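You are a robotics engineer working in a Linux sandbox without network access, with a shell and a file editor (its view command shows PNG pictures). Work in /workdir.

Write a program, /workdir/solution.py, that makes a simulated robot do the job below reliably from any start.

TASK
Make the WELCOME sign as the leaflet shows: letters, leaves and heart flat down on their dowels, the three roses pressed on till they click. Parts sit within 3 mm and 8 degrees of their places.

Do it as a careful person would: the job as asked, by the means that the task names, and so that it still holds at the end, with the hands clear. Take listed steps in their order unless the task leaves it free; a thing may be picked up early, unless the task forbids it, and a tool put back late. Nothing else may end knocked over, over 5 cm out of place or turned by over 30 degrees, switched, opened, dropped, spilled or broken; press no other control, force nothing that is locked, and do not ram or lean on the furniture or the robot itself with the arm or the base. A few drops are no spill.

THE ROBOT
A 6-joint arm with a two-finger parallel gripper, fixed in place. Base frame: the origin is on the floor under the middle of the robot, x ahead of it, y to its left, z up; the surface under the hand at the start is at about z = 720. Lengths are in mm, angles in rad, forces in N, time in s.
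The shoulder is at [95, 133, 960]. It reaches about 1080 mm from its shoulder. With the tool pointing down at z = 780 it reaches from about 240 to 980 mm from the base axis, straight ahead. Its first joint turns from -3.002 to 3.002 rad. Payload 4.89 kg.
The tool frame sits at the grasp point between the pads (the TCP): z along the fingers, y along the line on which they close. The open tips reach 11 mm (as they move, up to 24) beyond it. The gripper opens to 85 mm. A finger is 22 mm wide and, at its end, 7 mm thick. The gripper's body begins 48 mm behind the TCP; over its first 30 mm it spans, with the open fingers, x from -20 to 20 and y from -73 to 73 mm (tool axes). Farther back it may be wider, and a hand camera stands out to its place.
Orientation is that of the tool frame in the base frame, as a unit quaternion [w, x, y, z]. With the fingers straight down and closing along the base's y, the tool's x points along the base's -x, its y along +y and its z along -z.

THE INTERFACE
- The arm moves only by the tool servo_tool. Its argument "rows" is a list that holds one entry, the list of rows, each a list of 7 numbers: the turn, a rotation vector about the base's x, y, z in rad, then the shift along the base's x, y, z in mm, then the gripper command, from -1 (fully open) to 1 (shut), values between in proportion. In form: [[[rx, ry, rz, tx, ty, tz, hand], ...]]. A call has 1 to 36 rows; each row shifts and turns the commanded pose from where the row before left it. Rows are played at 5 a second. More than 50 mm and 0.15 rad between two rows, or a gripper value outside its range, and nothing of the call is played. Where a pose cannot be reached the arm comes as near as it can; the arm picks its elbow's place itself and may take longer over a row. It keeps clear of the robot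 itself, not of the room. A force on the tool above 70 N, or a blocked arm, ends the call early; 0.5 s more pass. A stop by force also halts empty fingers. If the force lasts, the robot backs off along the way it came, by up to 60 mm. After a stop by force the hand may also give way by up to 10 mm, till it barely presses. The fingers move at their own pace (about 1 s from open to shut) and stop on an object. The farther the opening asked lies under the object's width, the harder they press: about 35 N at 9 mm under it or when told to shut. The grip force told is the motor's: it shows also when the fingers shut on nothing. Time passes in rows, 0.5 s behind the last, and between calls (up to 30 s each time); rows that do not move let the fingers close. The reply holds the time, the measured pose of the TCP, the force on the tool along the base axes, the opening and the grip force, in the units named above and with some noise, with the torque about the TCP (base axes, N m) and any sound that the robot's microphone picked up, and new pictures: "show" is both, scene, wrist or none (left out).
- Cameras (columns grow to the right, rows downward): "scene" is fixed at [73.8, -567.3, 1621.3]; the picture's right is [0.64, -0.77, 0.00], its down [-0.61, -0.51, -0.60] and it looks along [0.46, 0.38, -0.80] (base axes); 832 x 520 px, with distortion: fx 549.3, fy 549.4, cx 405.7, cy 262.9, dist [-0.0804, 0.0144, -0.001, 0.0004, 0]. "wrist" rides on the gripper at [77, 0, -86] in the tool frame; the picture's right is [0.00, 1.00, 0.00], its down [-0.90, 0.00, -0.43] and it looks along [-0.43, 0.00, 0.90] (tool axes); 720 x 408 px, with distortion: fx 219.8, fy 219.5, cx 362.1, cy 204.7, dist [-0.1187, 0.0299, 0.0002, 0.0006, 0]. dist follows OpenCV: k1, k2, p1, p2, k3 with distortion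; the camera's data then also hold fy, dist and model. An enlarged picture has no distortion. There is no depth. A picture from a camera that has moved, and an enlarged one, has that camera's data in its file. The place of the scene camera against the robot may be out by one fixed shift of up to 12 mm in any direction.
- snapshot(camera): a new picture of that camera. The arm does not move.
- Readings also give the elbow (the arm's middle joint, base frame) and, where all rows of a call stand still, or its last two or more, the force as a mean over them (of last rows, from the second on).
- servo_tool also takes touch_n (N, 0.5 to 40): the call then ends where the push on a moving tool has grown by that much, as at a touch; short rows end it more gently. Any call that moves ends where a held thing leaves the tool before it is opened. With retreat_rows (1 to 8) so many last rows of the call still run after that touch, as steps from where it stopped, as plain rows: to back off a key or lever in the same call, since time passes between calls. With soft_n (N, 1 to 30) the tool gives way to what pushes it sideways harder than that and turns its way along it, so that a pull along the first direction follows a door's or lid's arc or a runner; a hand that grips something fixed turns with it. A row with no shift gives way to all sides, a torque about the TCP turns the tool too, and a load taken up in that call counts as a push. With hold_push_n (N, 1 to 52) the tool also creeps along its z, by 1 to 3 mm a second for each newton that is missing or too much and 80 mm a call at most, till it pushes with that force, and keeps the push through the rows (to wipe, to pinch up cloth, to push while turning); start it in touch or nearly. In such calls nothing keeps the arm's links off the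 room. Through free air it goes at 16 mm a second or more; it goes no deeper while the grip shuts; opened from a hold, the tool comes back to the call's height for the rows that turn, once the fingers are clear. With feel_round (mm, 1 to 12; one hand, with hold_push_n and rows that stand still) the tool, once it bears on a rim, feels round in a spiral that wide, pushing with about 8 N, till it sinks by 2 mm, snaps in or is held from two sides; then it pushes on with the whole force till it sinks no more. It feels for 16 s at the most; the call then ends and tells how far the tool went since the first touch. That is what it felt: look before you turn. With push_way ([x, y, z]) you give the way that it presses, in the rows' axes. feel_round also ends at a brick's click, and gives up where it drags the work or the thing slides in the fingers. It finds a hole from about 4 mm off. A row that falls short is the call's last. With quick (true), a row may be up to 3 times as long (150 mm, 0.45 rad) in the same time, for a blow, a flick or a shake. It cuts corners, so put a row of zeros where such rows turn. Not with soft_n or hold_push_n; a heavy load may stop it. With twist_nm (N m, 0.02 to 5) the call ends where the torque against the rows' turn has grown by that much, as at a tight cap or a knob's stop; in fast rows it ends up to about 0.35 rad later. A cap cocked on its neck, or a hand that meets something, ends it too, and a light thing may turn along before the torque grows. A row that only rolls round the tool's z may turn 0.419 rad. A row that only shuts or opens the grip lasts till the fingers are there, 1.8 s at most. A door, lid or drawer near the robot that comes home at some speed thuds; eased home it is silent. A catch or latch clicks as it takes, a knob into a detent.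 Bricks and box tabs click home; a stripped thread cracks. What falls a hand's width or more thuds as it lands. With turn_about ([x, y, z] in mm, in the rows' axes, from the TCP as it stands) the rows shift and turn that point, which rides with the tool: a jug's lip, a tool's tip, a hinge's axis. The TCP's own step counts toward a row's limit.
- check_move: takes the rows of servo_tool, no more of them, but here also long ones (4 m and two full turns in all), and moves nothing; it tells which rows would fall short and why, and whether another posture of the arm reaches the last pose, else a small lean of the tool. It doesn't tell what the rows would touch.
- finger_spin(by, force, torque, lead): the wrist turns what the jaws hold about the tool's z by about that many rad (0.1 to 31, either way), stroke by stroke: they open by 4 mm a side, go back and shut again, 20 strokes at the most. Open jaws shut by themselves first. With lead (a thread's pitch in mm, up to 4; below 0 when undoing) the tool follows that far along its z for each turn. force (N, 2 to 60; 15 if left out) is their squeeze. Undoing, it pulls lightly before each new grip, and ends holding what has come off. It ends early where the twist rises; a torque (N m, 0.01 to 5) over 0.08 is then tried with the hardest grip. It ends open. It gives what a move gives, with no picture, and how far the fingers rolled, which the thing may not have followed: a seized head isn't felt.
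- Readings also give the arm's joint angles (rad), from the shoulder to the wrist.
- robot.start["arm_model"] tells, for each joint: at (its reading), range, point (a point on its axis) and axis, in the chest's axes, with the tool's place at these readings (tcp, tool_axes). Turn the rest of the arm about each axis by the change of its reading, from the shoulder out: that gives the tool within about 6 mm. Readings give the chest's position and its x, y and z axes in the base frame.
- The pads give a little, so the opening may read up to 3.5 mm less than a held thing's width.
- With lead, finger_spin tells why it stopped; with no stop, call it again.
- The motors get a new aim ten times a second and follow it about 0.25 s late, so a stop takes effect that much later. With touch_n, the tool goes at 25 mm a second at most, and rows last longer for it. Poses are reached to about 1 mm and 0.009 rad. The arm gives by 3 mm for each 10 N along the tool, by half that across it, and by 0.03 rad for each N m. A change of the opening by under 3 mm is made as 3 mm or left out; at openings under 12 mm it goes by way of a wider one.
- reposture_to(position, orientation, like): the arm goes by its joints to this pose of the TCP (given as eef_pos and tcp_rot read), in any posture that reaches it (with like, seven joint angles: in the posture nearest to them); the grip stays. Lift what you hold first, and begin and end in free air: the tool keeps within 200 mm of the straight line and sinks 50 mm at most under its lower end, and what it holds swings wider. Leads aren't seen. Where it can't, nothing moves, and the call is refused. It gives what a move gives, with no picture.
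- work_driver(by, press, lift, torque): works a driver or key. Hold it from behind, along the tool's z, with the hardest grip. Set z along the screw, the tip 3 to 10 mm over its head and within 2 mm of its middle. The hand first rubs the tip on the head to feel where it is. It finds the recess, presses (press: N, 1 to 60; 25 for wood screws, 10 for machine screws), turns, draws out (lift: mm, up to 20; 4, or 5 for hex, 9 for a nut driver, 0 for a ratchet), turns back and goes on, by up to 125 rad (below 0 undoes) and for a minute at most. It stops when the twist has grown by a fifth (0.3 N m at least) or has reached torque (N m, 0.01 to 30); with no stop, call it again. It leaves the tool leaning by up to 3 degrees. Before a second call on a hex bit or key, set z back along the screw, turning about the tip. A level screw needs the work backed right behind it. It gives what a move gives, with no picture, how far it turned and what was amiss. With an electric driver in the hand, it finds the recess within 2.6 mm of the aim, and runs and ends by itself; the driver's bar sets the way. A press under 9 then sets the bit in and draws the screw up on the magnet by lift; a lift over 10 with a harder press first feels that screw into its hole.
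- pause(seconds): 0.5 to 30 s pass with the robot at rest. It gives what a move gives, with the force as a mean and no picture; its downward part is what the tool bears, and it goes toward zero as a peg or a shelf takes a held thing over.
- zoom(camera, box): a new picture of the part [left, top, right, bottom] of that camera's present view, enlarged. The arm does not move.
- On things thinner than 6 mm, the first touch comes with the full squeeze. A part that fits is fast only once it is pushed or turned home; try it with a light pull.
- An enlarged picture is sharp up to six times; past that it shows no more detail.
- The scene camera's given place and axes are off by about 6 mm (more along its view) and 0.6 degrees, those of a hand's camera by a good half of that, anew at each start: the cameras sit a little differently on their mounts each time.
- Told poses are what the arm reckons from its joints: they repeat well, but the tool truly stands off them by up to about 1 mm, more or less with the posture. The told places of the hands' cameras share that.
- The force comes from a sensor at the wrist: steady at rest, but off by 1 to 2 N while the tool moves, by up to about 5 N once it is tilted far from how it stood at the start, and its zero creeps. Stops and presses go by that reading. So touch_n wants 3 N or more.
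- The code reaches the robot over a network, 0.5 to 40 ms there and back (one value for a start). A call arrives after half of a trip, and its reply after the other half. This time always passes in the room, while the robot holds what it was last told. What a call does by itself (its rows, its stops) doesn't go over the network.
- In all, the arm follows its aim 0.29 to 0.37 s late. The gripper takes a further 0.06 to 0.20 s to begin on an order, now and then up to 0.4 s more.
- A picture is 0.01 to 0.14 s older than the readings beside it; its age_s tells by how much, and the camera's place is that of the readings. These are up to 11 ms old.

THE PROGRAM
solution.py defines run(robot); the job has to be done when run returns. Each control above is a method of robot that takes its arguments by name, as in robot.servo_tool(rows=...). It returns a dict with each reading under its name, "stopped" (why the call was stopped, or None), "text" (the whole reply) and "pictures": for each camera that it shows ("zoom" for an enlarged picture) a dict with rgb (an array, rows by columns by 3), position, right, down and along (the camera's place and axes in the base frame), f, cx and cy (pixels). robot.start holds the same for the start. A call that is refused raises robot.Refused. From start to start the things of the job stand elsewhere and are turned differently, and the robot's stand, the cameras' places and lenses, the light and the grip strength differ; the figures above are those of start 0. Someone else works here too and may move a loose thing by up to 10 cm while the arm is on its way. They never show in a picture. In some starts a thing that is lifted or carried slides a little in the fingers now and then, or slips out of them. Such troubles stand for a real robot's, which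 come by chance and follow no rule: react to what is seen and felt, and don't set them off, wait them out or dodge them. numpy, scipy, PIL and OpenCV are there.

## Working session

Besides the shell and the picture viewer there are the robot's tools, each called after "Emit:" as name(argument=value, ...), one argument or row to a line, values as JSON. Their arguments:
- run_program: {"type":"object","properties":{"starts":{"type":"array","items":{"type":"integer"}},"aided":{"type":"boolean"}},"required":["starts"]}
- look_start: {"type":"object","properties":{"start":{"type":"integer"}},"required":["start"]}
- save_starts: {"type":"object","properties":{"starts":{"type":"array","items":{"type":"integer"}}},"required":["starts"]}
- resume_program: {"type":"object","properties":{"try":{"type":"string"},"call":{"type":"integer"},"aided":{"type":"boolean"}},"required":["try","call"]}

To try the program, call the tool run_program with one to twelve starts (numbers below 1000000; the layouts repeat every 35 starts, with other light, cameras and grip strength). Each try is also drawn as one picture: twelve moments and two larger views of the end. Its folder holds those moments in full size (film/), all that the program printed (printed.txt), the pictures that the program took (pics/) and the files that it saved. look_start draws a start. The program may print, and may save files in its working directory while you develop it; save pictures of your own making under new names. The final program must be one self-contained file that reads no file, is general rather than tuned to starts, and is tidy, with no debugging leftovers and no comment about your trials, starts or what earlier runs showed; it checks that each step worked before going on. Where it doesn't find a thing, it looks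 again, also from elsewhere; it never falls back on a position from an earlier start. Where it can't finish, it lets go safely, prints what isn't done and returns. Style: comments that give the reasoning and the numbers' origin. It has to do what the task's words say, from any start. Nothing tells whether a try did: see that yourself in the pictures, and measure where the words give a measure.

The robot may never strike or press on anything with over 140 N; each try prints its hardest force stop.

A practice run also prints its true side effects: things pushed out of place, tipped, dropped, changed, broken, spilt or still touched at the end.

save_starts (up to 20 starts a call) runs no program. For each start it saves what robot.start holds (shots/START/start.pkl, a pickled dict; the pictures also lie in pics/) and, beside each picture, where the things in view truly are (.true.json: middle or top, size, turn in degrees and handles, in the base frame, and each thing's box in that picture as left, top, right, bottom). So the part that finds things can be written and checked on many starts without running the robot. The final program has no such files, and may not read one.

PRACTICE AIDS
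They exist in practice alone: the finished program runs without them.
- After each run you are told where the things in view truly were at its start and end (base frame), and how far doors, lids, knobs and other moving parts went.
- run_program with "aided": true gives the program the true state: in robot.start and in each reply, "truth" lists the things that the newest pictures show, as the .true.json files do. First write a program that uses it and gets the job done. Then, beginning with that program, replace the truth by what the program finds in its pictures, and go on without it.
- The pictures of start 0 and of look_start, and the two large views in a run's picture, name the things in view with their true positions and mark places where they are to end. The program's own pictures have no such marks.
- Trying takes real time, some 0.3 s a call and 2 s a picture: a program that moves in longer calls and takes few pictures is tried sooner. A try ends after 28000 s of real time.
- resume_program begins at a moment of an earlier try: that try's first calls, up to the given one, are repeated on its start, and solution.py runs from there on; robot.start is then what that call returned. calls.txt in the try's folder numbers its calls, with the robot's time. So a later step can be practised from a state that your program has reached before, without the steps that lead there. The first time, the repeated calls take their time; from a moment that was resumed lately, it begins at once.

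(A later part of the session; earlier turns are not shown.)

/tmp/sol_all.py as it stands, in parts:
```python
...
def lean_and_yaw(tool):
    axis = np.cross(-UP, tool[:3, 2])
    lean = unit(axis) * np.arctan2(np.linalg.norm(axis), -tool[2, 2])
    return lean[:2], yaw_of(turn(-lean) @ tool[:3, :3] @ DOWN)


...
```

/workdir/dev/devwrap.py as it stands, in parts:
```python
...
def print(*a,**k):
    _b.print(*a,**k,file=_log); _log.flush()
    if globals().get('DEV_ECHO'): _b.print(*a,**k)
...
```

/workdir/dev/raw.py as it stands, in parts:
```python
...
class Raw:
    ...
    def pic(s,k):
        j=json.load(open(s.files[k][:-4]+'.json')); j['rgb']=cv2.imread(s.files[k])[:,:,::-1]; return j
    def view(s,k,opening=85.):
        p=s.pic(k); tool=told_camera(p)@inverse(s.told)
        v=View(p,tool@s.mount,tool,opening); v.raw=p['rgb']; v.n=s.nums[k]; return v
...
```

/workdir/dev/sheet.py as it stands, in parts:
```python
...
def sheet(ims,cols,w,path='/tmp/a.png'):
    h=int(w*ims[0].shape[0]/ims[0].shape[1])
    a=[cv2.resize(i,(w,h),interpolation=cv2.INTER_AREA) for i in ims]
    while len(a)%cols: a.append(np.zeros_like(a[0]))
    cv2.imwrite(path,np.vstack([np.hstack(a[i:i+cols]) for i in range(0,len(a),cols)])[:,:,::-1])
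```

Emit:
run_program(
  starts=[30,31,32,33,34,117,124,129,131,133],
)

```text
start 30: the program ran to its end; ended at 929 s after 463 calls; force stops 0; side effects: none; picture: runs/023_start30/film.png
truly, at the start (base frame, mm): round sign board middle [688.0, -54.0, 735.0], turned -90.0 degrees; wooden letter w middle [665.0, 198.0, 736.0], turned -86.0 degrees; wooden letter e middle [600.0, 349.0, 736.0], turned 13.0 degrees; wooden letter l middle [533.0, 393.0, 731.0], turned 75.0 degrees; wooden letter c middle [930.0, 298.0, 727.0], turned -60.0 degrees; wooden letter o middle [681.0, 401.0, 731.0], turned 10.0 degrees; wooden letter m middle [495.0, 276.0, 734.0], turned 102.0 degrees; wooden letter e middle [787.0, 261.0, 735.0], turned -155.0 degrees; wooden leaf middle [759.0, -342.0, 735.0], turned -52.0 degrees; wooden leaf middle [849.0, -429.0, 726.0], turned -105.0 degrees; wooden leaf middle [587.0, -311.0, 735.0], turned -153.0 degrees; wooden leaf middle [656.0, -312.0, 735.0], turned -84.0 degrees; wooden leaf middle [516.0, -590.0, 726.0], turned -12.0 degrees; wooden leaf middle [537.0, -378.0, 735.0], turned 99.0 degrees; wooden heart middle [645.0, 265.0, 735.0], turned -94.0 degrees; large rose middle [634.0, -392.0, 742.0], turned -4.0 degrees
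truly, at the end (base frame, mm): round sign board middle [688.0, -54.0, 735.0], turned -90.0 degrees; wooden letter w middle [687.0, 85.0, 748.0], turned -90.0 degrees; wooden letter e middle [688.0, 32.0, 748.0], turned -89.0 degrees; wooden letter l middle [688.0, -7.0, 748.0], turned -89.0 degrees; wooden letter c middle [688.0, -52.0, 748.0], turned -90.0 degrees; wooden letter o middle [688.0, -101.0, 748.0], turned 91.0 degrees; wooden letter m middle [689.0, -155.0, 748.0], turned -90.0 degrees; wooden letter e middle [690.0, -203.0, 748.0], turned -89.0 degrees; wooden leaf middle [576.0, -114.0, 747.0], turned 103.0 degrees; wooden leaf middle [604.0, 61.0, 747.0], turned 48.0 degrees; wooden leaf middle [606.0, -169.0, 747.0], turned 133.0 degrees; wooden leaf middle [777.0, -166.0, 747.0], turned 66.0 degrees; wooden leaf middle [775.0, 59.0, 747.0], turned 115.0 degrees; wooden leaf middle [576.0, 6.0, 747.0], turned -102.0 degrees; wooden heart middle [576.0, -54.0, 747.0], turned -90.0 degrees; large rose middle [806.0, -53.0, 755.0], turned -89.0 degrees
The sign is made.

start 31: the program ran to its end; ended at 1115 s after 516 calls; force stops 0; side effects: none; picture: runs/023_start31/film.png
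truly, at the start (base frame, mm): round sign board middle [740.0, -65.0, 735.0], turned -90.0 degrees; wooden letter w middle [705.0, 187.0, 736.0], turned -95.0 degrees; wooden letter e middle [998.0, 177.0, 727.0], turned -84.0 degrees; wooden letter l middle [563.0, 233.0, 736.0], turned -36.0 degrees; wooden letter c middle [808.0, 329.0, 736.0], turned -77.0 degrees; wooden letter o middle [789.0, 243.0, 736.0], turned 102.0 degrees; wooden letter m middle [702.0, 377.0, 735.0], turned 22.0 degrees; wooden letter e middle [823.0, 174.0, 736.0], turned -167.0 degrees; wooden leaf middle [897.0, -362.0, 726.0], turned 70.0 degrees; wooden leaf middle [843.0, -456.0, 735.0], turned -74.0 degrees; wooden leaf middle [777.0, -489.0, 735.0], turned -98.0 degrees; wooden leaf middle [719.0, -334.0, 735.0], turned -6.0 degrees; wooden leaf middle [551.0, -438.0, 732.0], turned -164.0 degrees; wooden leaf middle [623.0, -421.0, 735.0], turned 67.0 degrees; wooden heart middle [719.0, 273.0, 735.0], turned -92.0 degrees; large rose middle [705.0, -390.0, 742.0], turned 0.0 degrees
truly, at the end (base frame, mm): round sign board middle [740.0, -65.0, 735.0], turned -90.0 degrees; wooden letter e middle [740.0, -214.0, 748.0], turned -90.0 degrees; wooden letter l middle [740.0, -18.0, 748.0], turned -90.0 degrees; wooden letter c middle [740.0, -62.0, 748.0], turned -90.0 degrees; wooden letter o middle [740.0, -112.0, 748.0], turned -90.0 degrees; wooden letter m middle [740.0, -166.0, 748.0], turned -90.0 degrees; wooden letter e middle [740.0, 21.0, 748.0], turned -90.0 degrees; wooden leaf middle [628.0, -125.0, 747.0], turned -78.0 degrees; wooden leaf middle [657.0, 50.0, 747.0], turned 48.0 degrees; wooden leaf middle [828.0, 47.0, 747.0], turned 114.0 degrees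; wooden leaf middle [828.0, -177.0, 747.0], turned -115.0 degrees; wooden leaf middle [628.0, -4.0, 747.0], turned 77.0 degrees; wooden leaf middle [657.0, -179.0, 747.0], turned -48.0 degrees; wooden heart middle [628.0, -66.0, 747.0], turned -90.0 degrees; large rose middle [858.0, -65.0, 755.0], turned -89.0 degrees; small rose middle [846.0, -123.0, 753.0], turned 167.0 degrees
The sign is made.

start 32: the program ran to its end; ended at 932 s after 458 calls; force stops 0; side effects: none; picture: runs/023_start32/film.png
truly, at the start (base frame, mm): round sign board middle [626.0, -19.0, 735.0], turned -90.0 degrees; wooden letter w middle [611.0, 235.0, 736.0], turned -95.0 degrees; wooden letter e middle [724.0, 451.0, 727.0], turned 62.0 degrees; wooden letter l middle [434.0, 335.0, 727.0], turned -36.0 degrees; wooden letter c middle [540.0, 421.0, 735.0], turned 15.0 degrees; wooden letter o middle [460.0, 249.0, 733.0], turned -75.0 degrees; wooden letter m middle [770.0, 376.0, 733.0], turned 111.0 degrees; wooden letter e middle [741.0, 235.0, 736.0], turned -22.0 degrees; wooden leaf middle [714.0, -262.0, 735.0], turned -84.0 degrees; wooden leaf middle [654.0, -425.0, 735.0], turned 97.0 degrees; wooden leaf middle [732.0, -454.0, 734.0], turned -68.0 degrees; wooden leaf middle [622.0, -261.0, 735.0], turned -167.0 degrees; wooden leaf middle [588.0, -501.0, 726.0], turned -114.0 degrees; wooden leaf middle [712.0, -349.0, 735.0], turned 79.0 degrees; wooden heart middle [612.0, 308.0, 735.0], turned -92.0 degrees; large rose middle [567.0, -318.0, 742.0], turned -98.0 degrees
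truly, at the end (base frame, mm): round sign board middle [626.0, -18.0, 735.0], turned -89.0 degrees; wooden letter e middle [628.0, -167.0, 748.0], turned -90.0 degrees; wooden letter l middle [626.0, 28.0, 748.0], turned -89.0 degrees; wooden letter c middle [626.0, -15.0, 748.0], turned -90.0 degrees; wooden letter o middle [626.0, -66.0, 748.0], turned 91.0 degrees; wooden letter m middle [627.0, -119.0, 748.0], turned -89.0 degrees; wooden letter e middle [625.0, 67.0, 748.0], turned -89.0 degrees; wooden leaf middle [542.0, 96.0, 747.0], turned -132.0 degrees; wooden leaf middle [514.0, -79.0, 747.0], turned 103.0 degrees; wooden leaf middle [513.0, 41.0, 747.0], turned 78.0 degrees; wooden leaf middle [715.0, -130.0, 747.0], turned 66.0 degrees; wooden leaf middle [544.0, -134.0, 747.0], turned -47.0 degrees; wooden heart middle [514.0, -19.0, 747.0], turned -90.0 degrees; large rose middle [744.0, -17.0, 755.0], turned 168.0 degrees; small rose middle [732.0, 40.0, 753.0], turned 118.0 degrees; small rose middle [733.0, -76.0, 753.0], turned 64.0 degrees
The sign is made.

start 33: the program ran to its end; ended at 979 s after 468 calls; force stops 0; side effects: none; picture: runs/023_start33/film.png
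truly, at the start (base frame, mm): round sign board middle [740.0, -15.0, 735.0], turned -90.0 degrees; wooden letter w middle [705.0, 237.0, 736.0], turned -95.0 degrees; wooden letter e middle [788.0, 312.0, 736.0], turned -140.0 degrees; wooden letter l middle [543.0, 337.0, 727.0], turned 176.0 degrees; wooden letter c middle [869.0, 284.0, 731.0], turned 152.0 degrees; wooden letter o middle [955.0, 375.0, 727.0], turned 31.0 degrees; wooden letter m middle [627.0, 393.0, 736.0], turned 119.0 degrees; wooden letter e middle [570.0, 252.0, 736.0], turned -67.0 degrees; wooden leaf middle [912.0, -332.0, 726.0], turned 52.0 degrees; wooden leaf middle [554.0, -449.0, 731.0], turned -56.0 degrees; wooden leaf middle [856.0, -413.0, 731.0], turned 77.0 degrees; wooden leaf middle [728.0, -272.0, 735.0], turned 89.0 degrees; wooden leaf middle [669.0, -555.0, 726.0], turned 25.0 degrees; wooden leaf middle [833.0, -344.0, 735.0], turned 118.0 degrees; wooden heart middle [706.0, 310.0, 735.0], turned -92.0 degrees; large rose middle [682.0, -362.0, 742.0], turned -118.0 degrees
truly, at the end (base frame, mm): round sign board middle [740.0, -15.0, 735.0], turned -90.0 degrees; wooden letter w middle [740.0, 124.0, 748.0], turned -90.0 degrees; wooden letter e middle [740.0, -164.0, 748.0], turned -90.0 degrees; wooden letter l middle [740.0, 32.0, 748.0], turned -90.0 degrees; wooden letter c middle [740.0, -12.0, 748.0], turned -90.0 degrees; wooden letter o middle [740.0, -62.0, 748.0], turned -90.0 degrees; wooden letter m middle [740.0, -116.0, 748.0], turned -90.0 degrees; wooden letter e middle [740.0, 71.0, 748.0], turned -90.0 degrees; wooden leaf middle [657.0, -130.0, 747.0], turned -48.0 degrees; wooden leaf middle [628.0, 44.0, 747.0], turned 78.0 degrees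; wooden leaf middle [629.0, -75.0, 747.0], turned -78.0 degrees; wooden leaf middle [657.0, 100.0, 747.0], turned -132.0 degrees; wooden leaf middle [828.0, -126.0, 747.0], turned -114.0 degrees; wooden leaf middle [828.0, 97.0, 747.0], turned -66.0 degrees; wooden heart middle [628.0, -15.0, 747.0], turned -90.0 degrees; large rose middle [858.0, -15.0, 755.0], turned 167.0 degrees
The sign is made.

start 34: the program ran to its end; ended at 1460 s after 609 calls; force stops 0; side effects: none; picture: runs/023_start34/film.png
truly, at the start (base frame, mm): round sign board middle [682.0, -161.0, 735.0], turned -91.0 degrees; wooden letter w middle [656.0, 83.0, 736.0], turned -96.0 degrees; wooden letter e middle [889.0, 177.0, 727.0], turned 142.0 degrees; wooden letter l middle [485.0, 219.0, 727.0], turned 121.0 degrees; wooden letter c middle [570.0, 167.0, 736.0], turned -41.0 degrees; wooden letter o middle [505.0, 294.0, 727.0], turned 80.0 degrees; wooden letter m middle [727.0, 276.0, 734.0], turned -34.0 degrees; wooden letter e middle [483.0, 110.0, 727.0], turned 23.0 degrees; wooden leaf middle [805.0, -397.0, 735.0], turned 56.0 degrees; wooden leaf middle [471.0, -432.0, 726.0], turned -95.0 degrees; wooden leaf middle [513.0, -570.0, 731.0], turned -4.0 degrees; wooden leaf middle [673.0, -415.0, 735.0], turned -91.0 degrees; wooden leaf middle [795.0, -672.0, 726.0], turned -48.0 degrees; wooden leaf middle [540.0, -663.0, 726.0], turned -58.0 degrees; wooden heart middle [710.0, 171.0, 735.0], turned 43.0 degrees; large rose middle [674.0, -488.0, 742.0], turned 0.0 degrees
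truly, at the end (base frame, mm): round sign board middle [682.0, -161.0, 735.0], turned -91.0 degrees; wooden letter e middle [680.0, -310.0, 748.0], turned -91.0 degrees; wooden letter l middle [683.0, -115.0, 748.0], turned -90.0 degrees; wooden letter c middle [682.0, -158.0, 748.0], turned -91.0 degrees; wooden letter o middle [681.0, -208.0, 748.0], turned -91.0 degrees; wooden letter m middle [680.0, -262.0, 748.0], turned -91.0 degrees; wooden letter e middle [684.0, -76.0, 748.0], turned -91.0 degrees; wooden leaf middle [597.0, -275.0, 747.0], turned -49.0 degrees; wooden leaf middle [601.0, -45.0, 747.0], turned 47.0 degrees; wooden leaf middle [571.0, -99.0, 747.0], turned -103.0 degrees; wooden leaf middle [769.0, -274.0, 747.0], turned 66.0 degrees; wooden leaf middle [569.0, -219.0, 747.0], turned 101.0 degrees; wooden leaf middle [771.0, -51.0, 747.0], turned 114.0 degrees; wooden heart middle [570.0, -160.0, 747.0], turned -91.0 degrees; large rose middle [800.0, -163.0, 755.0], turned -90.0 degrees; small rose middle [789.0, -105.0, 753.0], turned -141.0 degrees
The sign is made.

start 117: the program ran to its end; ended at 947 s after 456 calls; force stops 0; side effects: none; picture: runs/023_start117/film.png
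truly, at the start (base frame, mm): round sign board middle [690.0, -215.0, 735.0], turned -90.0 degrees; wooden letter w middle [674.0, 34.0, 736.0], turned -23.0 degrees; wooden letter e middle [763.0, 248.0, 727.0], turned -86.0 degrees; wooden letter l middle [533.0, 184.0, 736.0], turned 12.0 degrees; wooden letter c middle [818.0, 83.0, 732.0], turned 137.0 degrees; wooden letter o middle [563.0, 109.0, 736.0], turned 84.0 degrees; wooden letter m middle [664.0, 227.0, 734.0], turned 98.0 degrees; wooden letter e middle [785.0, 188.0, 736.0], turned 108.0 degrees; wooden leaf middle [867.0, -463.0, 726.0], turned 155.0 degrees; wooden leaf middle [627.0, -667.0, 731.0], turned 117.0 degrees; wooden leaf middle [502.0, -439.0, 732.0], turned -3.0 degrees; wooden leaf middle [719.0, -503.0, 735.0], turned -9.0 degrees; wooden leaf middle [494.0, -615.0, 726.0], turned -110.0 degrees; wooden leaf middle [857.0, -615.0, 726.0], turned -158.0 degrees; wooden heart middle [656.0, 110.0, 735.0], turned -92.0 degrees; large rose middle [655.0, -540.0, 742.0], turned 0.0 degrees
truly, at the end (base frame, mm): round sign board middle [690.0, -215.0, 735.0], turned -90.0 degrees; wooden letter w middle [690.0, -76.0, 748.0], turned -90.0 degrees; wooden letter e middle [690.0, -364.0, 748.0], turned -90.0 degrees; wooden letter l middle [690.0, -169.0, 748.0], turned -90.0 degrees; wooden letter c middle [690.0, -212.0, 748.0], turned -90.0 degrees; wooden letter o middle [690.0, -262.0, 748.0], turned -90.0 degrees; wooden letter m middle [690.0, -316.0, 748.0], turned -90.0 degrees; wooden letter e middle [690.0, -129.0, 748.0], turned -90.0 degrees; wooden leaf middle [607.0, -330.0, 747.0], turned 132.0 degrees; wooden leaf middle [607.0, -100.0, 747.0], turned -132.0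 degrees; wooden leaf middle [778.0, -327.0, 747.0], turned -114.0 degrees; wooden leaf middle [777.0, -103.0, 747.0], turned 114.0 degrees; wooden leaf middle [578.0, -154.0, 747.0], turned 78.0 degrees; wooden leaf middle [578.0, -275.0, 747.0], turned 102.0 degrees; wooden heart middle [578.0, -215.0, 747.0], turned -90.0 degrees; large rose middle [808.0, -215.0, 755.0], turned -90.0 degrees
The sign is made.

start 124: the program ran to its end; ended at 842 s after 453 calls; force stops 0; side effects: none; picture: runs/023_start124/film.png
truly, at the start (base frame, mm): round sign board middle [667.0, -112.0, 735.0], turned -93.0 degrees; wooden letter w middle [645.0, 148.0, 736.0], turned -95.0 degrees; wooden letter e middle [871.0, 181.0, 727.0], turned -9.0 degrees; wooden letter l middle [493.0, 226.0, 733.0], turned -166.0 degrees; wooden letter c middle [771.0, 192.0, 736.0], turned 160.0 degrees; wooden letter o middle [577.0, 262.0, 736.0], turned 180.0 degrees; wooden letter m middle [644.0, 294.0, 736.0], turned -93.0 degrees; wooden letter e middle [488.0, 137.0, 733.0], turned -84.0 degrees; wooden leaf middle [867.0, -428.0, 726.0], turned 20.0 degrees; wooden leaf middle [574.0, -555.0, 733.0], turned 173.0 degrees; wooden leaf middle [609.0, -619.0, 726.0], turned -116.0 degrees; wooden leaf middle [655.0, -367.0, 735.0], turned -91.0 degrees; wooden leaf middle [781.0, -520.0, 735.0], turned 44.0 degrees; wooden leaf middle [509.0, -514.0, 732.0], turned -78.0 degrees; wooden heart middle [645.0, 221.0, 735.0], turned -92.0 degrees; large rose middle [655.0, -440.0, 742.0], turned 0.0 degrees
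truly, at the end (base frame, mm): round sign board middle [667.0, -112.0, 735.0], turned -93.0 degrees; wooden letter w middle [673.0, 26.0, 748.0], turned -93.0 degrees; wooden letter e middle [672.0, -25.0, 748.0], turned -93.0 degrees; wooden letter l middle [670.0, -66.0, 748.0], turned -92.0 degrees; wooden letter c middle [667.0, -109.0, 748.0], turned -93.0 degrees; wooden letter o middle [666.0, -159.0, 748.0], turned 87.0 degrees; wooden letter m middle [663.0, -213.0, 748.0], turned -93.0 degrees; wooden letter e middle [660.0, -261.0, 748.0], turned -93.0 degrees; wooden leaf middle [579.0, -223.0, 747.0], turned -51.0 degrees; wooden leaf middle [553.0, -166.0, 747.0], turned -81.0 degrees; wooden leaf middle [760.0, -5.0, 747.0], turned 112.0 degrees; wooden leaf middle [589.0, 7.0, 747.0], turned 45.0 degrees; wooden leaf middle [750.0, -227.0, 747.0], turned -117.0 degrees; wooden leaf middle [558.0, -47.0, 747.0], turned 76.0 degrees; wooden heart middle [555.0, -107.0, 747.0], turned -93.0 degrees; large rose middle [785.0, -117.0, 755.0], turned -93.0 degrees
The sign is made.

start 129: the program ran to its end; ended at 5642 s after 2404 calls; force stops 0; side effects: ds left tipped; ds left on the floor; ds letter5 on the floor; ds heart on the floor; picture: runs/023_start129/film.png
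truly, at the start (base frame, mm): round sign board middle [517.0, 432.0, 735.0], turned -47.0 degrees; wooden letter w middle [313.0, 581.0, 736.0], turned -49.0 degrees; wooden letter e middle [131.0, 653.0, 736.0], turned -6.0 degrees; wooden letter l middle [174.0, 720.0, 727.0], turned -69.0 degrees; wooden letter c middle [222.0, 516.0, 736.0], turned -55.0 degrees; wooden letter o middle [299.0, 774.0, 736.0], turned -27.0 degrees; wooden letter m middle [135.0, 559.0, 736.0], turned 28.0 degrees; wooden letter e middle [434.0, 721.0, 727.0], turned 39.0 degrees; wooden leaf middle [813.0, 291.0, 735.0], turned -114.0 degrees; wooden leaf middle [567.0, 119.0, 726.0], turned -125.0 degrees; wooden leaf middle [859.0, 89.0, 726.0], turned 43.0 degrees; wooden leaf middle [687.0, 239.0, 735.0], turned -46.0 degrees; wooden leaf middle [909.0, 290.0, 726.0], turned -166.0 degrees; wooden leaf middle [640.0, 108.0, 735.0], turned 169.0 degrees; wooden heart middle [255.0, 662.0, 735.0], turned -151.0 degrees; large rose middle [739.0, 187.0, 742.0], turned 45.0 degrees
truly, at the end (base frame, mm): round sign board middle [517.0, 432.0, 735.0], turned -47.0 degrees; wooden letter w middle [421.0, 533.0, 748.0], turned -47.0 degrees; wooden letter e middle [457.0, 495.0, 748.0], turned -47.0 degrees; wooden letter l middle [485.0, 466.0, 748.0], turned -46.0 degrees; wooden letter c middle [514.0, 434.0, 748.0], turned -47.0 degrees; wooden letter o middle [549.0, 399.0, 748.0], turned -47.0 degrees; wooden letter m middle [-165.0, 609.0, 7.0], turned -85.0 degrees; wooden letter e middle [619.0, 324.0, 748.0], turned -47.0 degrees; wooden leaf middle [535.0, 292.0, 747.0], turned 176.0 degrees; wooden leaf middle [476.0, 312.0, 747.0], turned -34.0 degrees; wooden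 leaf middle [504.0, 574.0, 747.0], turned 158.0 degrees; wooden leaf middle [658.0, 412.0, 747.0], turned 109.0 degrees; large rose middle [602.0, 513.0, 755.0], turned 5.0 degrees; small rose middle [554.0, 547.0, 753.0], turned 6.0 degrees; small rose middle [634.0, 463.0, 753.0], turned 4.0 degrees; flower board middle [739.0, 187.0, 724.0], turned -45.0 degrees
Leaving this step for later: no letter M is to be seen within reach.
Leaving this step for later: no heart is to be seen within reach.
Leaving this step for later: no letter M is to be seen within reach.
Leaving this step for later: no heart is to be seen within reach.
Leaving this step for later: no letter M is to be seen within reach.
Leaving this step for later: no heart is to be seen within reach.
Not done: the letter M of step 6 is not on its dowels; the heart of step 14 is not on its dowels.

start 131: the program ran to its end; ended at 860 s after 440 calls; force stops 0; side effects: none; picture: runs/023_start131/film.png
truly, at the start (base frame, mm): round sign board middle [531.0, 431.0, 735.0], turned -44.0 degrees; wooden letter w middle [331.0, 595.0, 736.0], turned -50.0 degrees; wooden letter e middle [263.0, 812.0, 733.0], turned 80.0 degrees; wooden letter l middle [417.0, 649.0, 736.0], turned -165.0 degrees; wooden letter c middle [173.0, 607.0, 736.0], turned 137.0 degrees; wooden letter o middle [186.0, 528.0, 734.0], turned -33.0 degrees; wooden letter m middle [332.0, 735.0, 736.0], turned 159.0 degrees; wooden letter e middle [500.0, 775.0, 727.0], turned -143.0 degrees; wooden leaf middle [849.0, 342.0, 726.0], turned -47.0 degrees; wooden leaf middle [796.0, -13.0, 726.0], turned -141.0 degrees; wooden leaf middle [694.0, 1.0, 726.0], turned -161.0 degrees; wooden leaf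 middle [666.0, 220.0, 735.0], turned 147.0 degrees; wooden leaf middle [943.0, 165.0, 726.0], turned -144.0 degrees; wooden leaf middle [888.0, 219.0, 735.0], turned -40.0 degrees; wooden heart middle [280.0, 648.0, 735.0], turned -47.0 degrees; large rose middle [718.0, 167.0, 742.0], turned 50.0 degrees
truly, at the end (base frame, mm): round sign board middle [531.0, 431.0, 735.0], turned -44.0 degrees; wooden letter w middle [432.0, 528.0, 748.0], turned -45.0 degrees; wooden letter e middle [469.0, 491.0, 748.0], turned -45.0 degrees; wooden letter l middle [498.0, 464.0, 748.0], turned -44.0 degrees; wooden letter c middle [529.0, 433.0, 748.0], turned -44.0 degrees; wooden letter o middle [564.0, 398.0, 748.0], turned 135.0 degrees; wooden letter m middle [603.0, 360.0, 748.0], turned -44.0 degrees; wooden letter e middle [638.0, 327.0, 748.0], turned -45.0 degrees; wooden leaf middle [390.0, 452.0, 747.0], turned 93.0 degrees; wooden leaf middle [554.0, 291.0, 747.0], turned 178.0 degrees; wooden leaf middle [495.0, 309.0, 747.0], turned 147.0 degrees; wooden leaf middle [673.0, 415.0, 747.0], turned -69.0 degrees; wooden leaf middle [512.0, 572.0, 747.0], turned 160.0 degrees; wooden leaf middle [409.0, 393.0, 747.0], turned 123.0 degrees; wooden heart middle [453.0, 350.0, 747.0], turned -45.0 degrees; large rose middle [614.0, 515.0, 755.0], turned 7.0 degrees
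The sign is made.

start 133: the program ran to its end; ended at 999 s after 523 calls; force stops 0; side effects: none; picture: runs/023_start133/film.png
truly, at the start (base frame, mm): round sign board middle [524.0, 436.0, 735.0], turned -46.0 degrees; wooden letter w middle [324.0, 584.0, 736.0], turned -51.0 degrees; wooden letter e middle [497.0, 752.0, 727.0], turned -44.0 degrees; wooden letter l middle [130.0, 614.0, 736.0], turned -81.0 degrees; wooden letter c middle [193.0, 561.0, 736.0], turned 117.0 degrees; wooden letter o middle [189.0, 756.0, 727.0], turned 145.0 degrees; wooden letter m middle [314.0, 816.0, 733.0], turned 44.0 degrees; wooden letter e middle [255.0, 519.0, 736.0], turned -12.0 degrees; wooden leaf middle [868.0, 327.0, 726.0], turned 85.0 degrees; wooden leaf middle [927.0, 263.0, 726.0], turned -115.0 degrees; wooden leaf middle [935.0, 113.0, 726.0], turned 102.0 degrees; wooden leaf middle [709.0, 265.0, 735.0], turned 139.0 degrees; wooden leaf middle [840.0, 55.0, 726.0], turned 100.0 degrees; wooden leaf middle [721.0, 62.0, 735.0], turned 55.0 degrees; wooden heart middle [262.0, 667.0, 735.0], turned 164.0 degrees; large rose middle [739.0, 187.0, 742.0], turned 45.0 degrees
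truly, at the end (base frame, mm): round sign board middle [524.0, 436.0, 735.0], turned -46.0 degrees; wooden letter w middle [428.0, 535.0, 748.0], turned -46.0 degrees; wooden letter e middle [464.0, 498.0, 748.0], turned -45.0 degrees; wooden letter l middle [492.0, 469.0, 748.0], turned -46.0 degrees; wooden letter c middle [522.0, 437.0, 748.0], turned -46.0 degrees; wooden letter o middle [556.0, 402.0, 748.0], turned -46.0 degrees; wooden letter m middle [594.0, 364.0, 748.0], turned -46.0 degrees; wooden letter e middle [628.0, 329.0, 748.0], turned -46.0 degrees; wooden leaf middle [665.0, 417.0, 747.0], turned -70.0 degrees; wooden leaf middle [384.0, 461.0, 747.0], turned 92.0 degrees; wooden leaf middle [509.0, 578.0, 747.0], turned -21.0 degrees; wooden leaf middle [544.0, 295.0, 747.0], turned -4.0 degrees; wooden leaf middle [485.0, 315.0, 747.0], turned -34.0 degrees; wooden leaf middle [401.0, 401.0, 747.0], turned -58.0 degrees; wooden heart middle [444.0, 357.0, 747.0], turned -46.0 degrees; large rose middle [609.0, 518.0, 755.0], turned 160.0 degrees
Trying again: stopped in row 8: the held thing left the tool; the commanded pose is now the measured one
Trying again: stopped in row 8: the held thing left the tool; the commanded pose is now the measured one
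Trying again: stopped in row 8: the held thing left the tool; the commanded pose is now the measured one
The sign is made.
```

View /workdir/runs/023_start129/film.png

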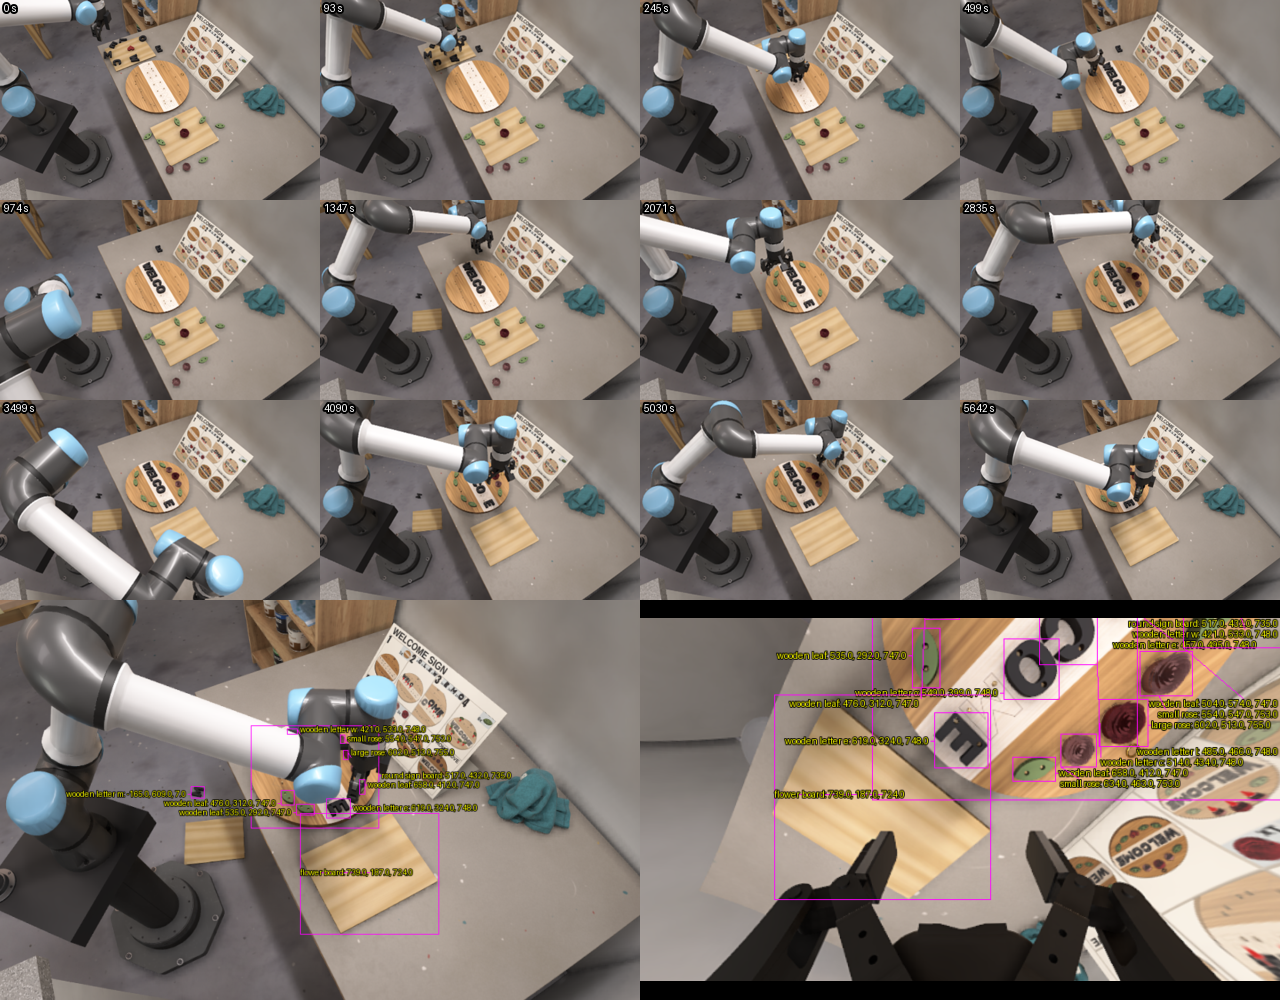

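```bash
cd /workdir/dev; cat > t36.py <<'EOF'
from raw import *
r=Raw(sys.argv[1]); a,b=int(sys.argv[2]),int(sys.argv[3]); f0=r.pic(0)['f']; ims=[]
for k,n in enumerate(r.nums):
    if a<=n<=b:
        p=r.pic(k); v=r.view(k); l,y=lean_and_yaw(v.tool); print(n,round(p['f']/f0,2),v.tool[:3,3].round(),'yaw %.0f'%np.degrees(y),np.degrees(l).round())
        im=p['rgb'].copy(); cv2.putText(im,str(n),(10,50),0,1.6,(255,255,0),3); ims.append(im)
sheet(ims[:36],6,260)
EOF
python3 t36.py 023_start129 30 200
```

```text
30 1.94 [507. 366. 935.] yaw -49 [ 4. -4.]
31 1.0 [507. 365. 935.] yaw -49 [ 4. -4.]
34 1.83 [875. 302. 959.] yaw 43 [  0. -10.]
36 1.0 [800. 193. 958.] yaw 43 [0. 0.]
37 1.83 [800. 193. 958.] yaw 43 [0. 0.]
40 1.0 [684.  83. 957.] yaw 43 [0. 0.]
41 1.83 [684.  83. 957.] yaw 43 [0. 0.]
45 1.0 [189. 608. 958.] yaw 43 [-0. -0.]
46 1.83 [189. 608. 958.] yaw 43 [-0. -0.]
49 1.0 [307. 717. 958.] yaw 43 [-0. -0.]
50 1.83 [307. 717. 958.] yaw 43 [-0. -0.]
53 1.83 [393. 798. 959.] yaw 43 [ 7. -7.]
56 2.14 [345. 543. 855.] yaw -49 [-0. -0.]
60 3.68 [311. 578. 797.] yaw -49 [-0.  0.]
68 3.3 [354. 502. 809.] yaw -47 [-0.  0.]
69 1.27 [354. 502. 809.] yaw -47 [-0.  0.]
73 1.25 [420. 530. 785.] yaw -47 [-0. -0.]
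81 3.35 [419. 530. 810.] yaw -47 [-0.  0.]
84 2.15 [179. 648. 854.] yaw -6 [ 0. -0.]
86 3.03 [183. 615. 827.] yaw -6 [19.  0.]
89 3.03 [205. 670. 818.] yaw -6 [-14.  14.]
91 3.03 [158. 672. 843.] yaw -6 [-14. -13.]
94 3.68 [128. 654. 796.] yaw -6 [ 0. -1.]
102 3.29 [385. 473. 809.] yaw -46 [0. 0.]
103 1.27 [385. 473. 809.] yaw -46 [0. 0.]
106 1.25 [455. 496. 784.] yaw -47 [-0. -1.]
114 3.35 [454. 496. 809.] yaw -47 [-0. -1.]
117 2.14 [155. 764. 846.] yaw 111 [ 0. -0.]
120 3.69 [161. 731. 791.] yaw 111 [-7. -8.]
127 3.31 [450. 404. 810.] yaw 133 [-7. -6.]
128 1.27 [450. 405. 810.] yaw 133 [-7. -6.]
132 1.25 [478. 469. 789.] yaw 134 [-2. -9.]
141 3.35 [478. 468. 812.] yaw 134 [-2. -8.]
144 2.15 [250. 474. 855.] yaw -55 [0. 0.]
148 3.68 [220. 515. 796.] yaw -55 [-0.  0.]
154 3.3 [441. 416. 808.] yaw -47 [-0. -0.]
155 1.27 [441. 416. 808.] yaw -47 [-0. -0.]
159 1.25 [515. 433. 784.] yaw -47 [-0.  0.]
167 3.35 [514. 433. 810.] yaw -47 [-0. -0.]
169 2.15 [248. 769. 855.] yaw -177 [ 0. -0.]
172 3.7 [297. 774. 796.] yaw 153 [0. 0.]
179 3.3 [471. 383. 809.] yaw -47 [-0.  0.]
180 1.27 [471. 383. 809.] yaw -47 [-0.  0.]
189 2.15 [262. 603. 859.] yaw 133 [-0.  0.]
191 3.03 [258. 569. 847.] yaw 133 [20.  0.]
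193 3.03 [281. 628. 833.] yaw 133 [-14.  14.]
195 3.03 [237. 627. 816.] yaw 133 [-14. -14.]
199 3.7 [292. 566. 792.] yaw 134 [-0.  0.]
```

View /tmp/a.png

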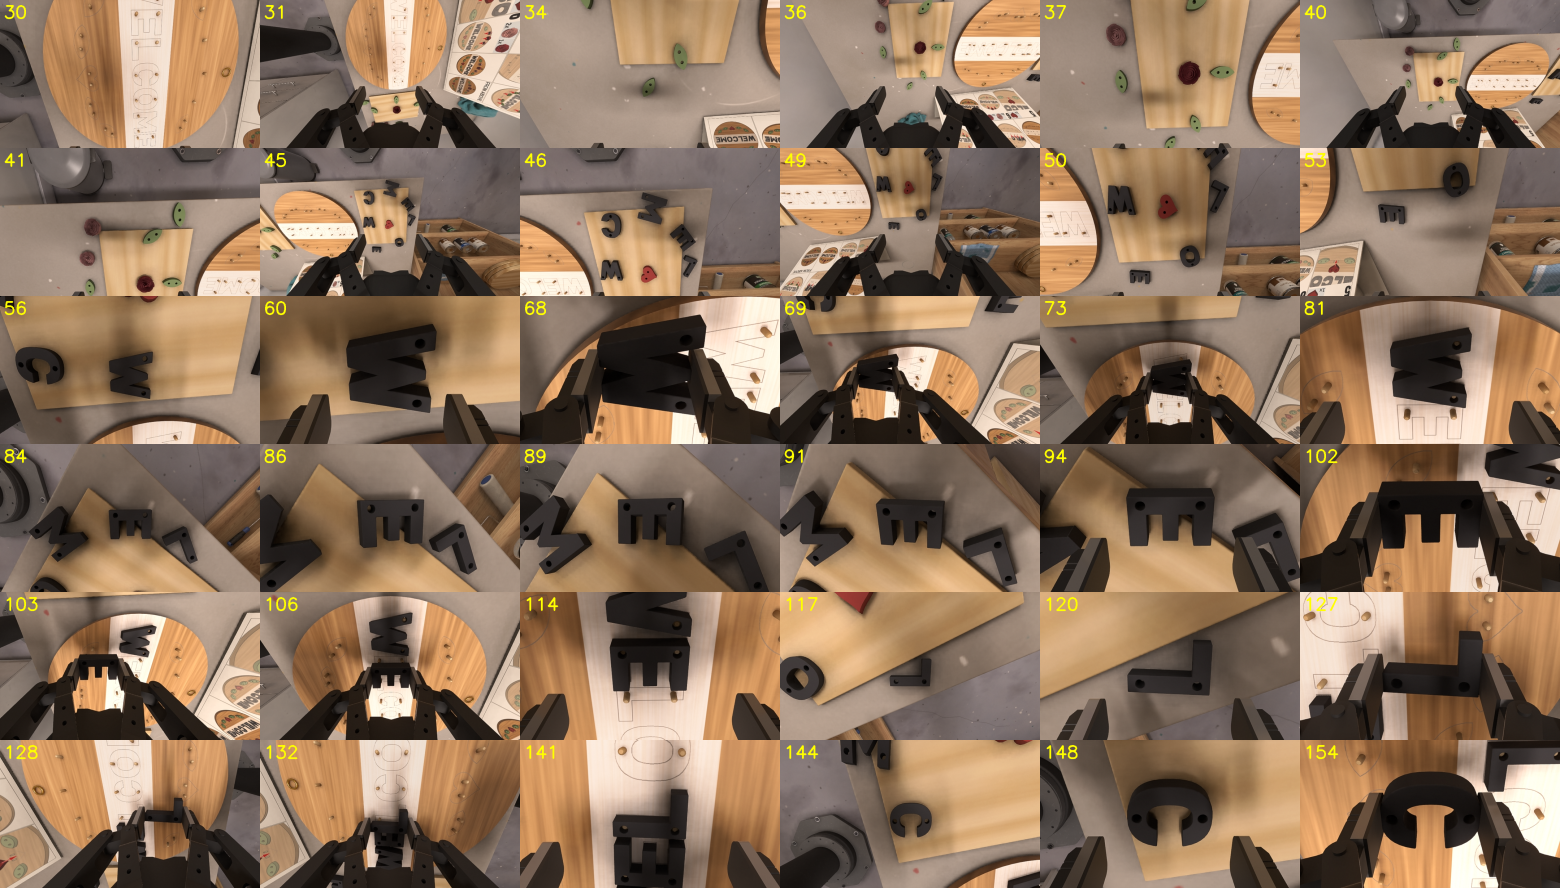

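```bash
cd /workdir/dev; sed -i 's/sheet(ims\[:36\],6,260)/sheet(ims[:36],int(sys.argv[4]),1560\/\/int(sys.argv[4]))/' t36.py; python3 t36.py 023_start129 167 232 4; sed -n '140,215p' ../runs/023_start129/calls.txt | tr '\n' ';'; ls ../runs/023_start129/film
```

```text
167 3.35 [514. 433. 810.] yaw -47 [-0. -0.]
169 2.15 [248. 769. 855.] yaw -177 [ 0. -0.]
172 3.7 [297. 774. 796.] yaw 153 [0. 0.]
179 3.3 [471. 383. 809.] yaw -47 [-0.  0.]
180 1.27 [471. 383. 809.] yaw -47 [-0.  0.]
189 2.15 [262. 603. 859.] yaw 133 [-0.  0.]
191 3.03 [258. 569. 847.] yaw 133 [20.  0.]
193 3.03 [281. 628. 833.] yaw 133 [-14.  14.]
195 3.03 [237. 627. 816.] yaw 133 [-14. -14.]
199 3.7 [292. 566. 792.] yaw 134 [-0.  0.]
206 3.31 [470. 382. 811.] yaw -46 [0. 0.]
207 1.27 [470. 382. 811.] yaw -46 [0. 0.]
210 1.26 [548. 397. 788.] yaw -47 [ 0. -0.]
217 3.35 [549. 397. 812.] yaw -47 [ 0. -0.]
220 2.15 [178. 583. 855.] yaw 28 [-0.  0.]
222 1.83 [167. 558. 958.] yaw -2 [ 0. -0.]
225 3.03 [206. 438. 821.] yaw -2 [19.  0.]
227 3.03 [229. 494. 809.] yaw -2 [-14.  14.]
229 3.03 [181. 496. 834.] yaw -2 [-14. -14.]
231 3.03 [ 62. 540. 820.] yaw -2 [19. -0.]
140 267.3 s zoom;141 270.2 s servo_tool;142 271.8 s servo_tool;143 271.8 s zoom;144 275.2 s servo_tool;145 276.9 s servo_tool;146 278.6 s servo_tool;147 280.8 s servo_tool;148 287.9 s servo_tool;149 287.9 s zoom;150 287.9 s zoom;151 291.3 s servo_tool;152 295.8 s servo_tool;153 297.5 s servo_tool;154 299.6 s servo_tool;155 301.3 s servo_tool;156 308.2 s servo_tool;157 308.2 s zoom;158 312.1 s servo_tool;159 312.1 s zoom;160 314.5 s servo_tool;161 314.5 s zoom;162 316.8 s servo_tool;163 316.8 s zoom;164 330.3 s servo_tool;165 332.0 s servo_tool;166 332.0 s zoom;167 335.3 s servo_tool;168 337.2 s servo_tool;169 338.9 s servo_tool;170 341.2 s servo_tool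;171 347.9 s servo_tool;172 347.9 s zoom;173 348.0 s zoom;174 350.0 s servo_tool;175 352.3 s servo_tool;176 352.3 s zoom;177 354.4 s servo_tool;178 356.1 s servo_tool;179 359.0 s servo_tool;180 360.5 s servo_tool;181 362.6 s servo_tool;182 364.2 s servo_tool;183 364.2 s zoom;184 368.3 s servo_tool;185 368.3 s zoom;186 372.2 s servo_tool;187 372.3 s zoom;188 389.9 s servo_tool;189 389.9 s zoom;190 392.3 s servo_tool;191 392.3 s zoom;192 394.6 s servo_tool;193 394.6 s zoom;194 401.0 s servo_tool;195 401.0 s zoom;196 403.4 s servo_tool;197 403.4 s zoom;198 405.7 s servo_tool;199 405.7 s zoom;200 412.5 s servo_tool;201 412.5 s zoom;202 415.5 s servo_tool;203 415.5 s zoom;204 417.8 s servo_tool;205 417.8 s zoom;206 425.2 s servo_tool;207 425.2 s zoom;208 427.7 s servo_tool;209 427.7 s zoom;210 429.9 s servo_tool;211 429.9 s zoom;212 438.6 s servo_tool;213 438.6 s zoom;214 449.4 s servo_tool;215 449.4 s zoom;00_0s.png
01_93s.png
02_245s.png
03_499s.png
04_974s.png
05_1347s.png
06_2071s.png
07_2835s.png
08_3499s.png
09_4090s.png
10_5030s.png
11_5642s.png
```

View /tmp/a.png

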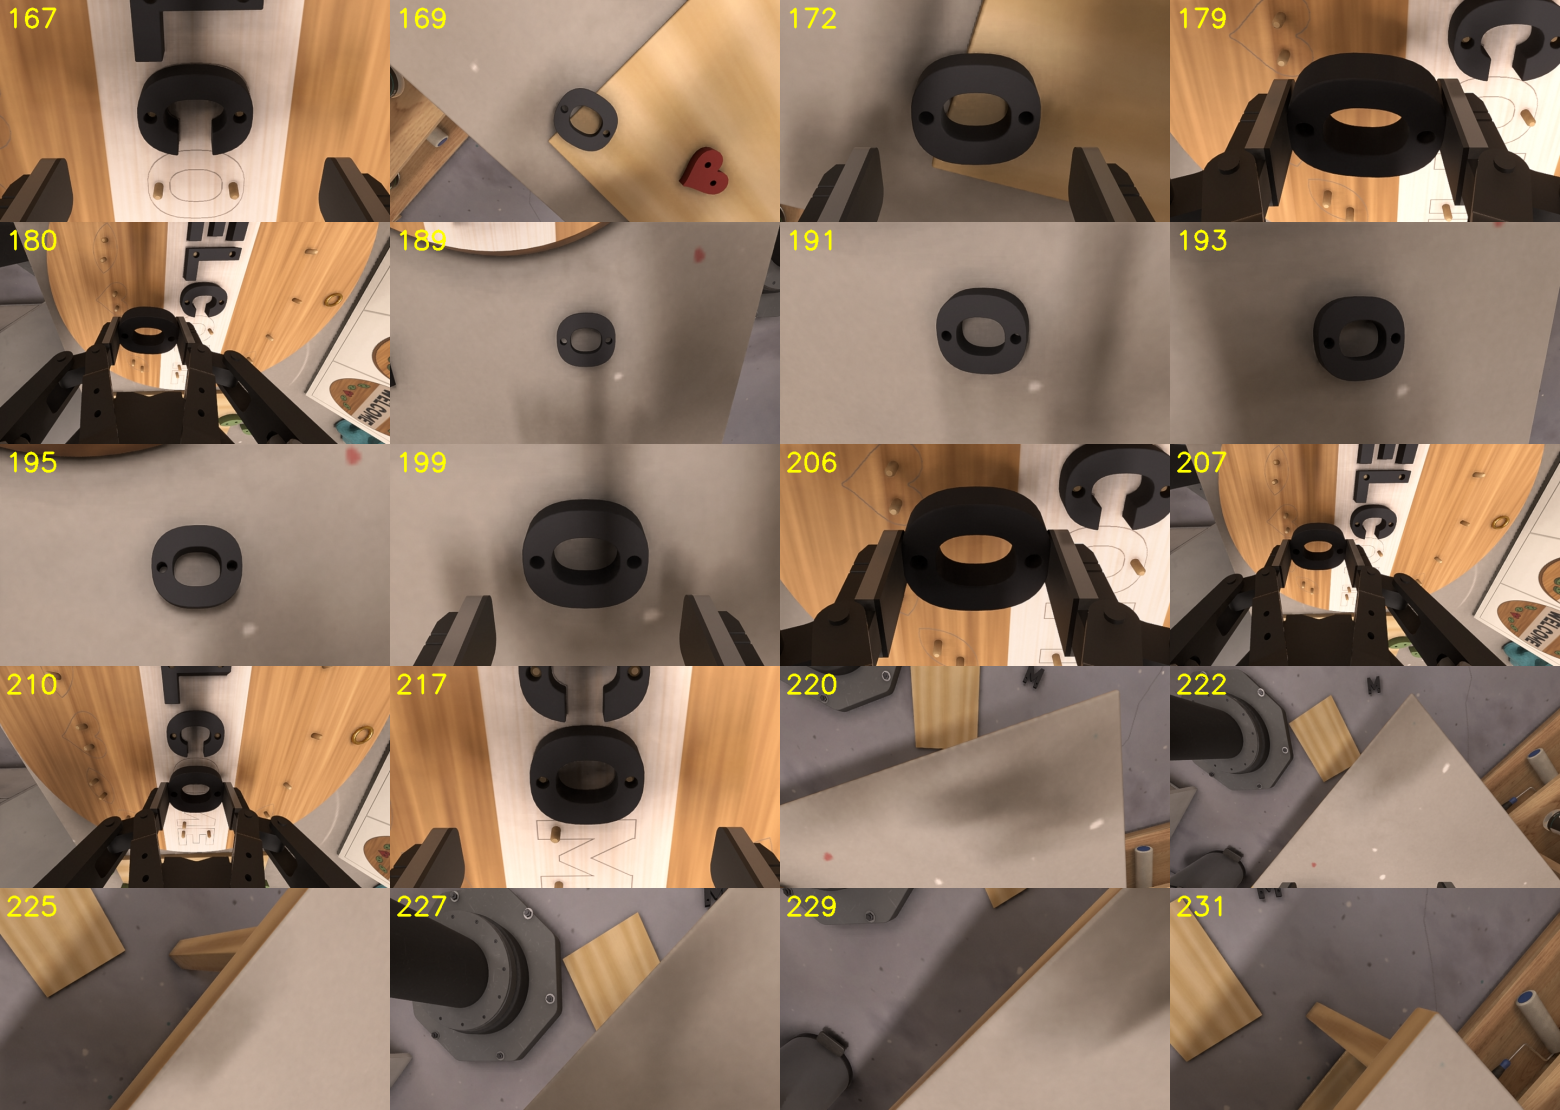

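View /workdir/runs/023_start129/film/02_245s.png

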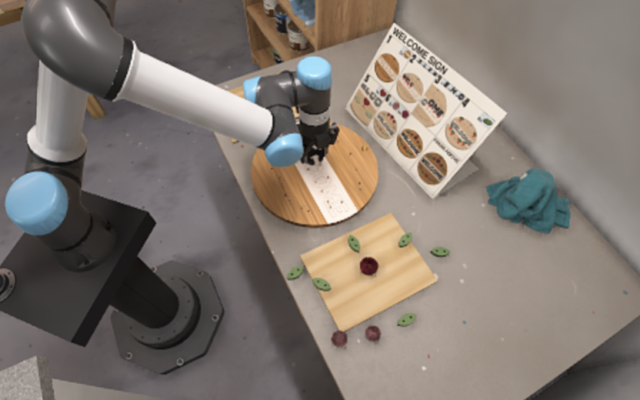

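```bash
cd /workdir; cat > solution.py <<'EOF'
def run(robot):
    s = robot.start
    print(s.get('text'))
    a = robot.snapshot(camera='scene')
    robot.snapshot(camera='wrist')
    for t in a.get('truth', []):
        if any(w in t['name'] for w in ('board', 'letter o', 'letter m', 'heart')): print(t)
EOF
```

```text
(no output)
```

Emit:
resume_program(
  try="023_start129",
  call=148,
  aided=true,
)

```text
start 129: the program ran to its end; ended at 288 s after 2 calls; force stops 0; side effects: ds left tipped; ds left on the floor; ds letter5 on the floor; ds heart on the floor; ds letter4 is still touched; picture: runs/024_start129/film.png
truly, at the start (base frame, mm): round sign board middle [517.0, 432.0, 735.0], turned -47.0 degrees; wooden letter w middle [313.0, 581.0, 736.0], turned -49.0 degrees; wooden letter e middle [131.0, 653.0, 736.0], turned -6.0 degrees; wooden letter l middle [174.0, 720.0, 727.0], turned -69.0 degrees; wooden letter c middle [222.0, 516.0, 736.0], turned -55.0 degrees; wooden letter o middle [299.0, 774.0, 736.0], turned -27.0 degrees; wooden letter m middle [135.0, 559.0, 736.0], turned 28.0 degrees; wooden letter e middle [434.0, 721.0, 727.0], turned 39.0 degrees; wooden leaf middle [813.0, 291.0, 735.0], turned -114.0 degrees; wooden leaf middle [567.0, 119.0, 726.0], turned -125.0 degrees; wooden leaf middle [859.0, 89.0, 726.0], turned 43.0 degrees; wooden leaf middle [687.0, 239.0, 735.0], turned -46.0 degrees; wooden leaf middle [909.0, 290.0, 726.0], turned -166.0 degrees; wooden leaf middle [640.0, 108.0, 735.0], turned 169.0 degrees; wooden heart middle [255.0, 662.0, 735.0], turned -151.0 degrees; large rose middle [739.0, 187.0, 742.0], turned 45.0 degrees
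truly, at the end (base frame, mm): round sign board middle [517.0, 432.0, 735.0], turned -47.0 degrees; wooden letter w middle [421.0, 533.0, 748.0], turned -47.0 degrees; wooden letter e middle [457.0, 495.0, 748.0], turned -47.0 degrees; wooden letter l middle [485.0, 466.0, 748.0], turned -46.0 degrees; wooden letter c middle [514.0, 434.0, 748.0], turned -47.0 degrees; wooden letter o middle [471.0, 384.0, 799.0], turned 129.0 degrees; wooden letter m middle [-165.0, 609.0, 7.0], turned -85.0 degrees; wooden letter e middle [434.0, 721.0, 727.0], turned 39.0 degrees; wooden leaf middle [813.0, 291.0, 735.0], turned -114.0 degrees; wooden leaf middle [567.0, 119.0, 726.0], turned -125.0 degrees; wooden leaf middle [859.0, 89.0, 726.0], turned 43.0 degrees; wooden leaf middle [687.0, 239.0, 735.0], turned -46.0 degrees; wooden leaf middle [909.0, 290.0, 726.0], turned -166.0 degrees; wooden leaf middle [640.0, 108.0, 735.0], turned 169.0 degrees; large rose middle [739.0, 187.0, 742.0], turned 45.0 degrees; small rose middle [718.0, -4.0, 736.0], turned 72.0 degrees
clock: 287.9
eef_pos: [471.1, 384.6, 809.5]
tcp_rot: [0.0, 0.397, 0.918, -0.003]
wrist_force: [-0.6, 0.6, -1.0]
mean force: [-0.39, 0.39, -0.82]
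moment: [-0.06, -0.1, 0.01]
gripper_width: 52.1
grasp_force: 37.4
joint angles: [0.513, 0.45, 0.0, 1.957, 2.402, 1.574, 1.33]
elbow: [217.9, 96.9, 1343.0]
joints allow a turn about the tool's z of: [1.571, -4.363]
chest position: [0.0, -0.0, 960.0]
chest axes: [[1.0, 0.0, 0.0], [0.0, 1.0, 0.0], [0.0, 0.0, 1.0]]
{'name': 'round sign board', 'centre': [517.0, 432.0, 735.0], 'size': [370.0, 368.0, 30.0], 'yaw': -47.0, 'tilt': 0, 'foot_top_z': [720.0, 750.0]}
{'name': 'wooden letter o', 'centre': [471.0, 384.0, 799.0], 'size': [46.0, 52.0, 14.0], 'yaw': 129.0, 'tilt': 7, 'foot_top_z': [789.0, 809.0]}
{'name': 'wooden letter m', 'centre': [-165.0, 609.0, 7.0], 'size': [50.0, 52.0, 14.0], 'yaw': -85.0, 'tilt': 180, 'foot_top_z': [0.0, 14.0]}
{'name': 'wooden heart', 'centre': [-409.0, -670.0, 6.0], 'size': [46.0, 40.0, 12.0], 'yaw': -103.0, 'tilt': 0, 'foot_top_z': [0.0, 12.0]}
```

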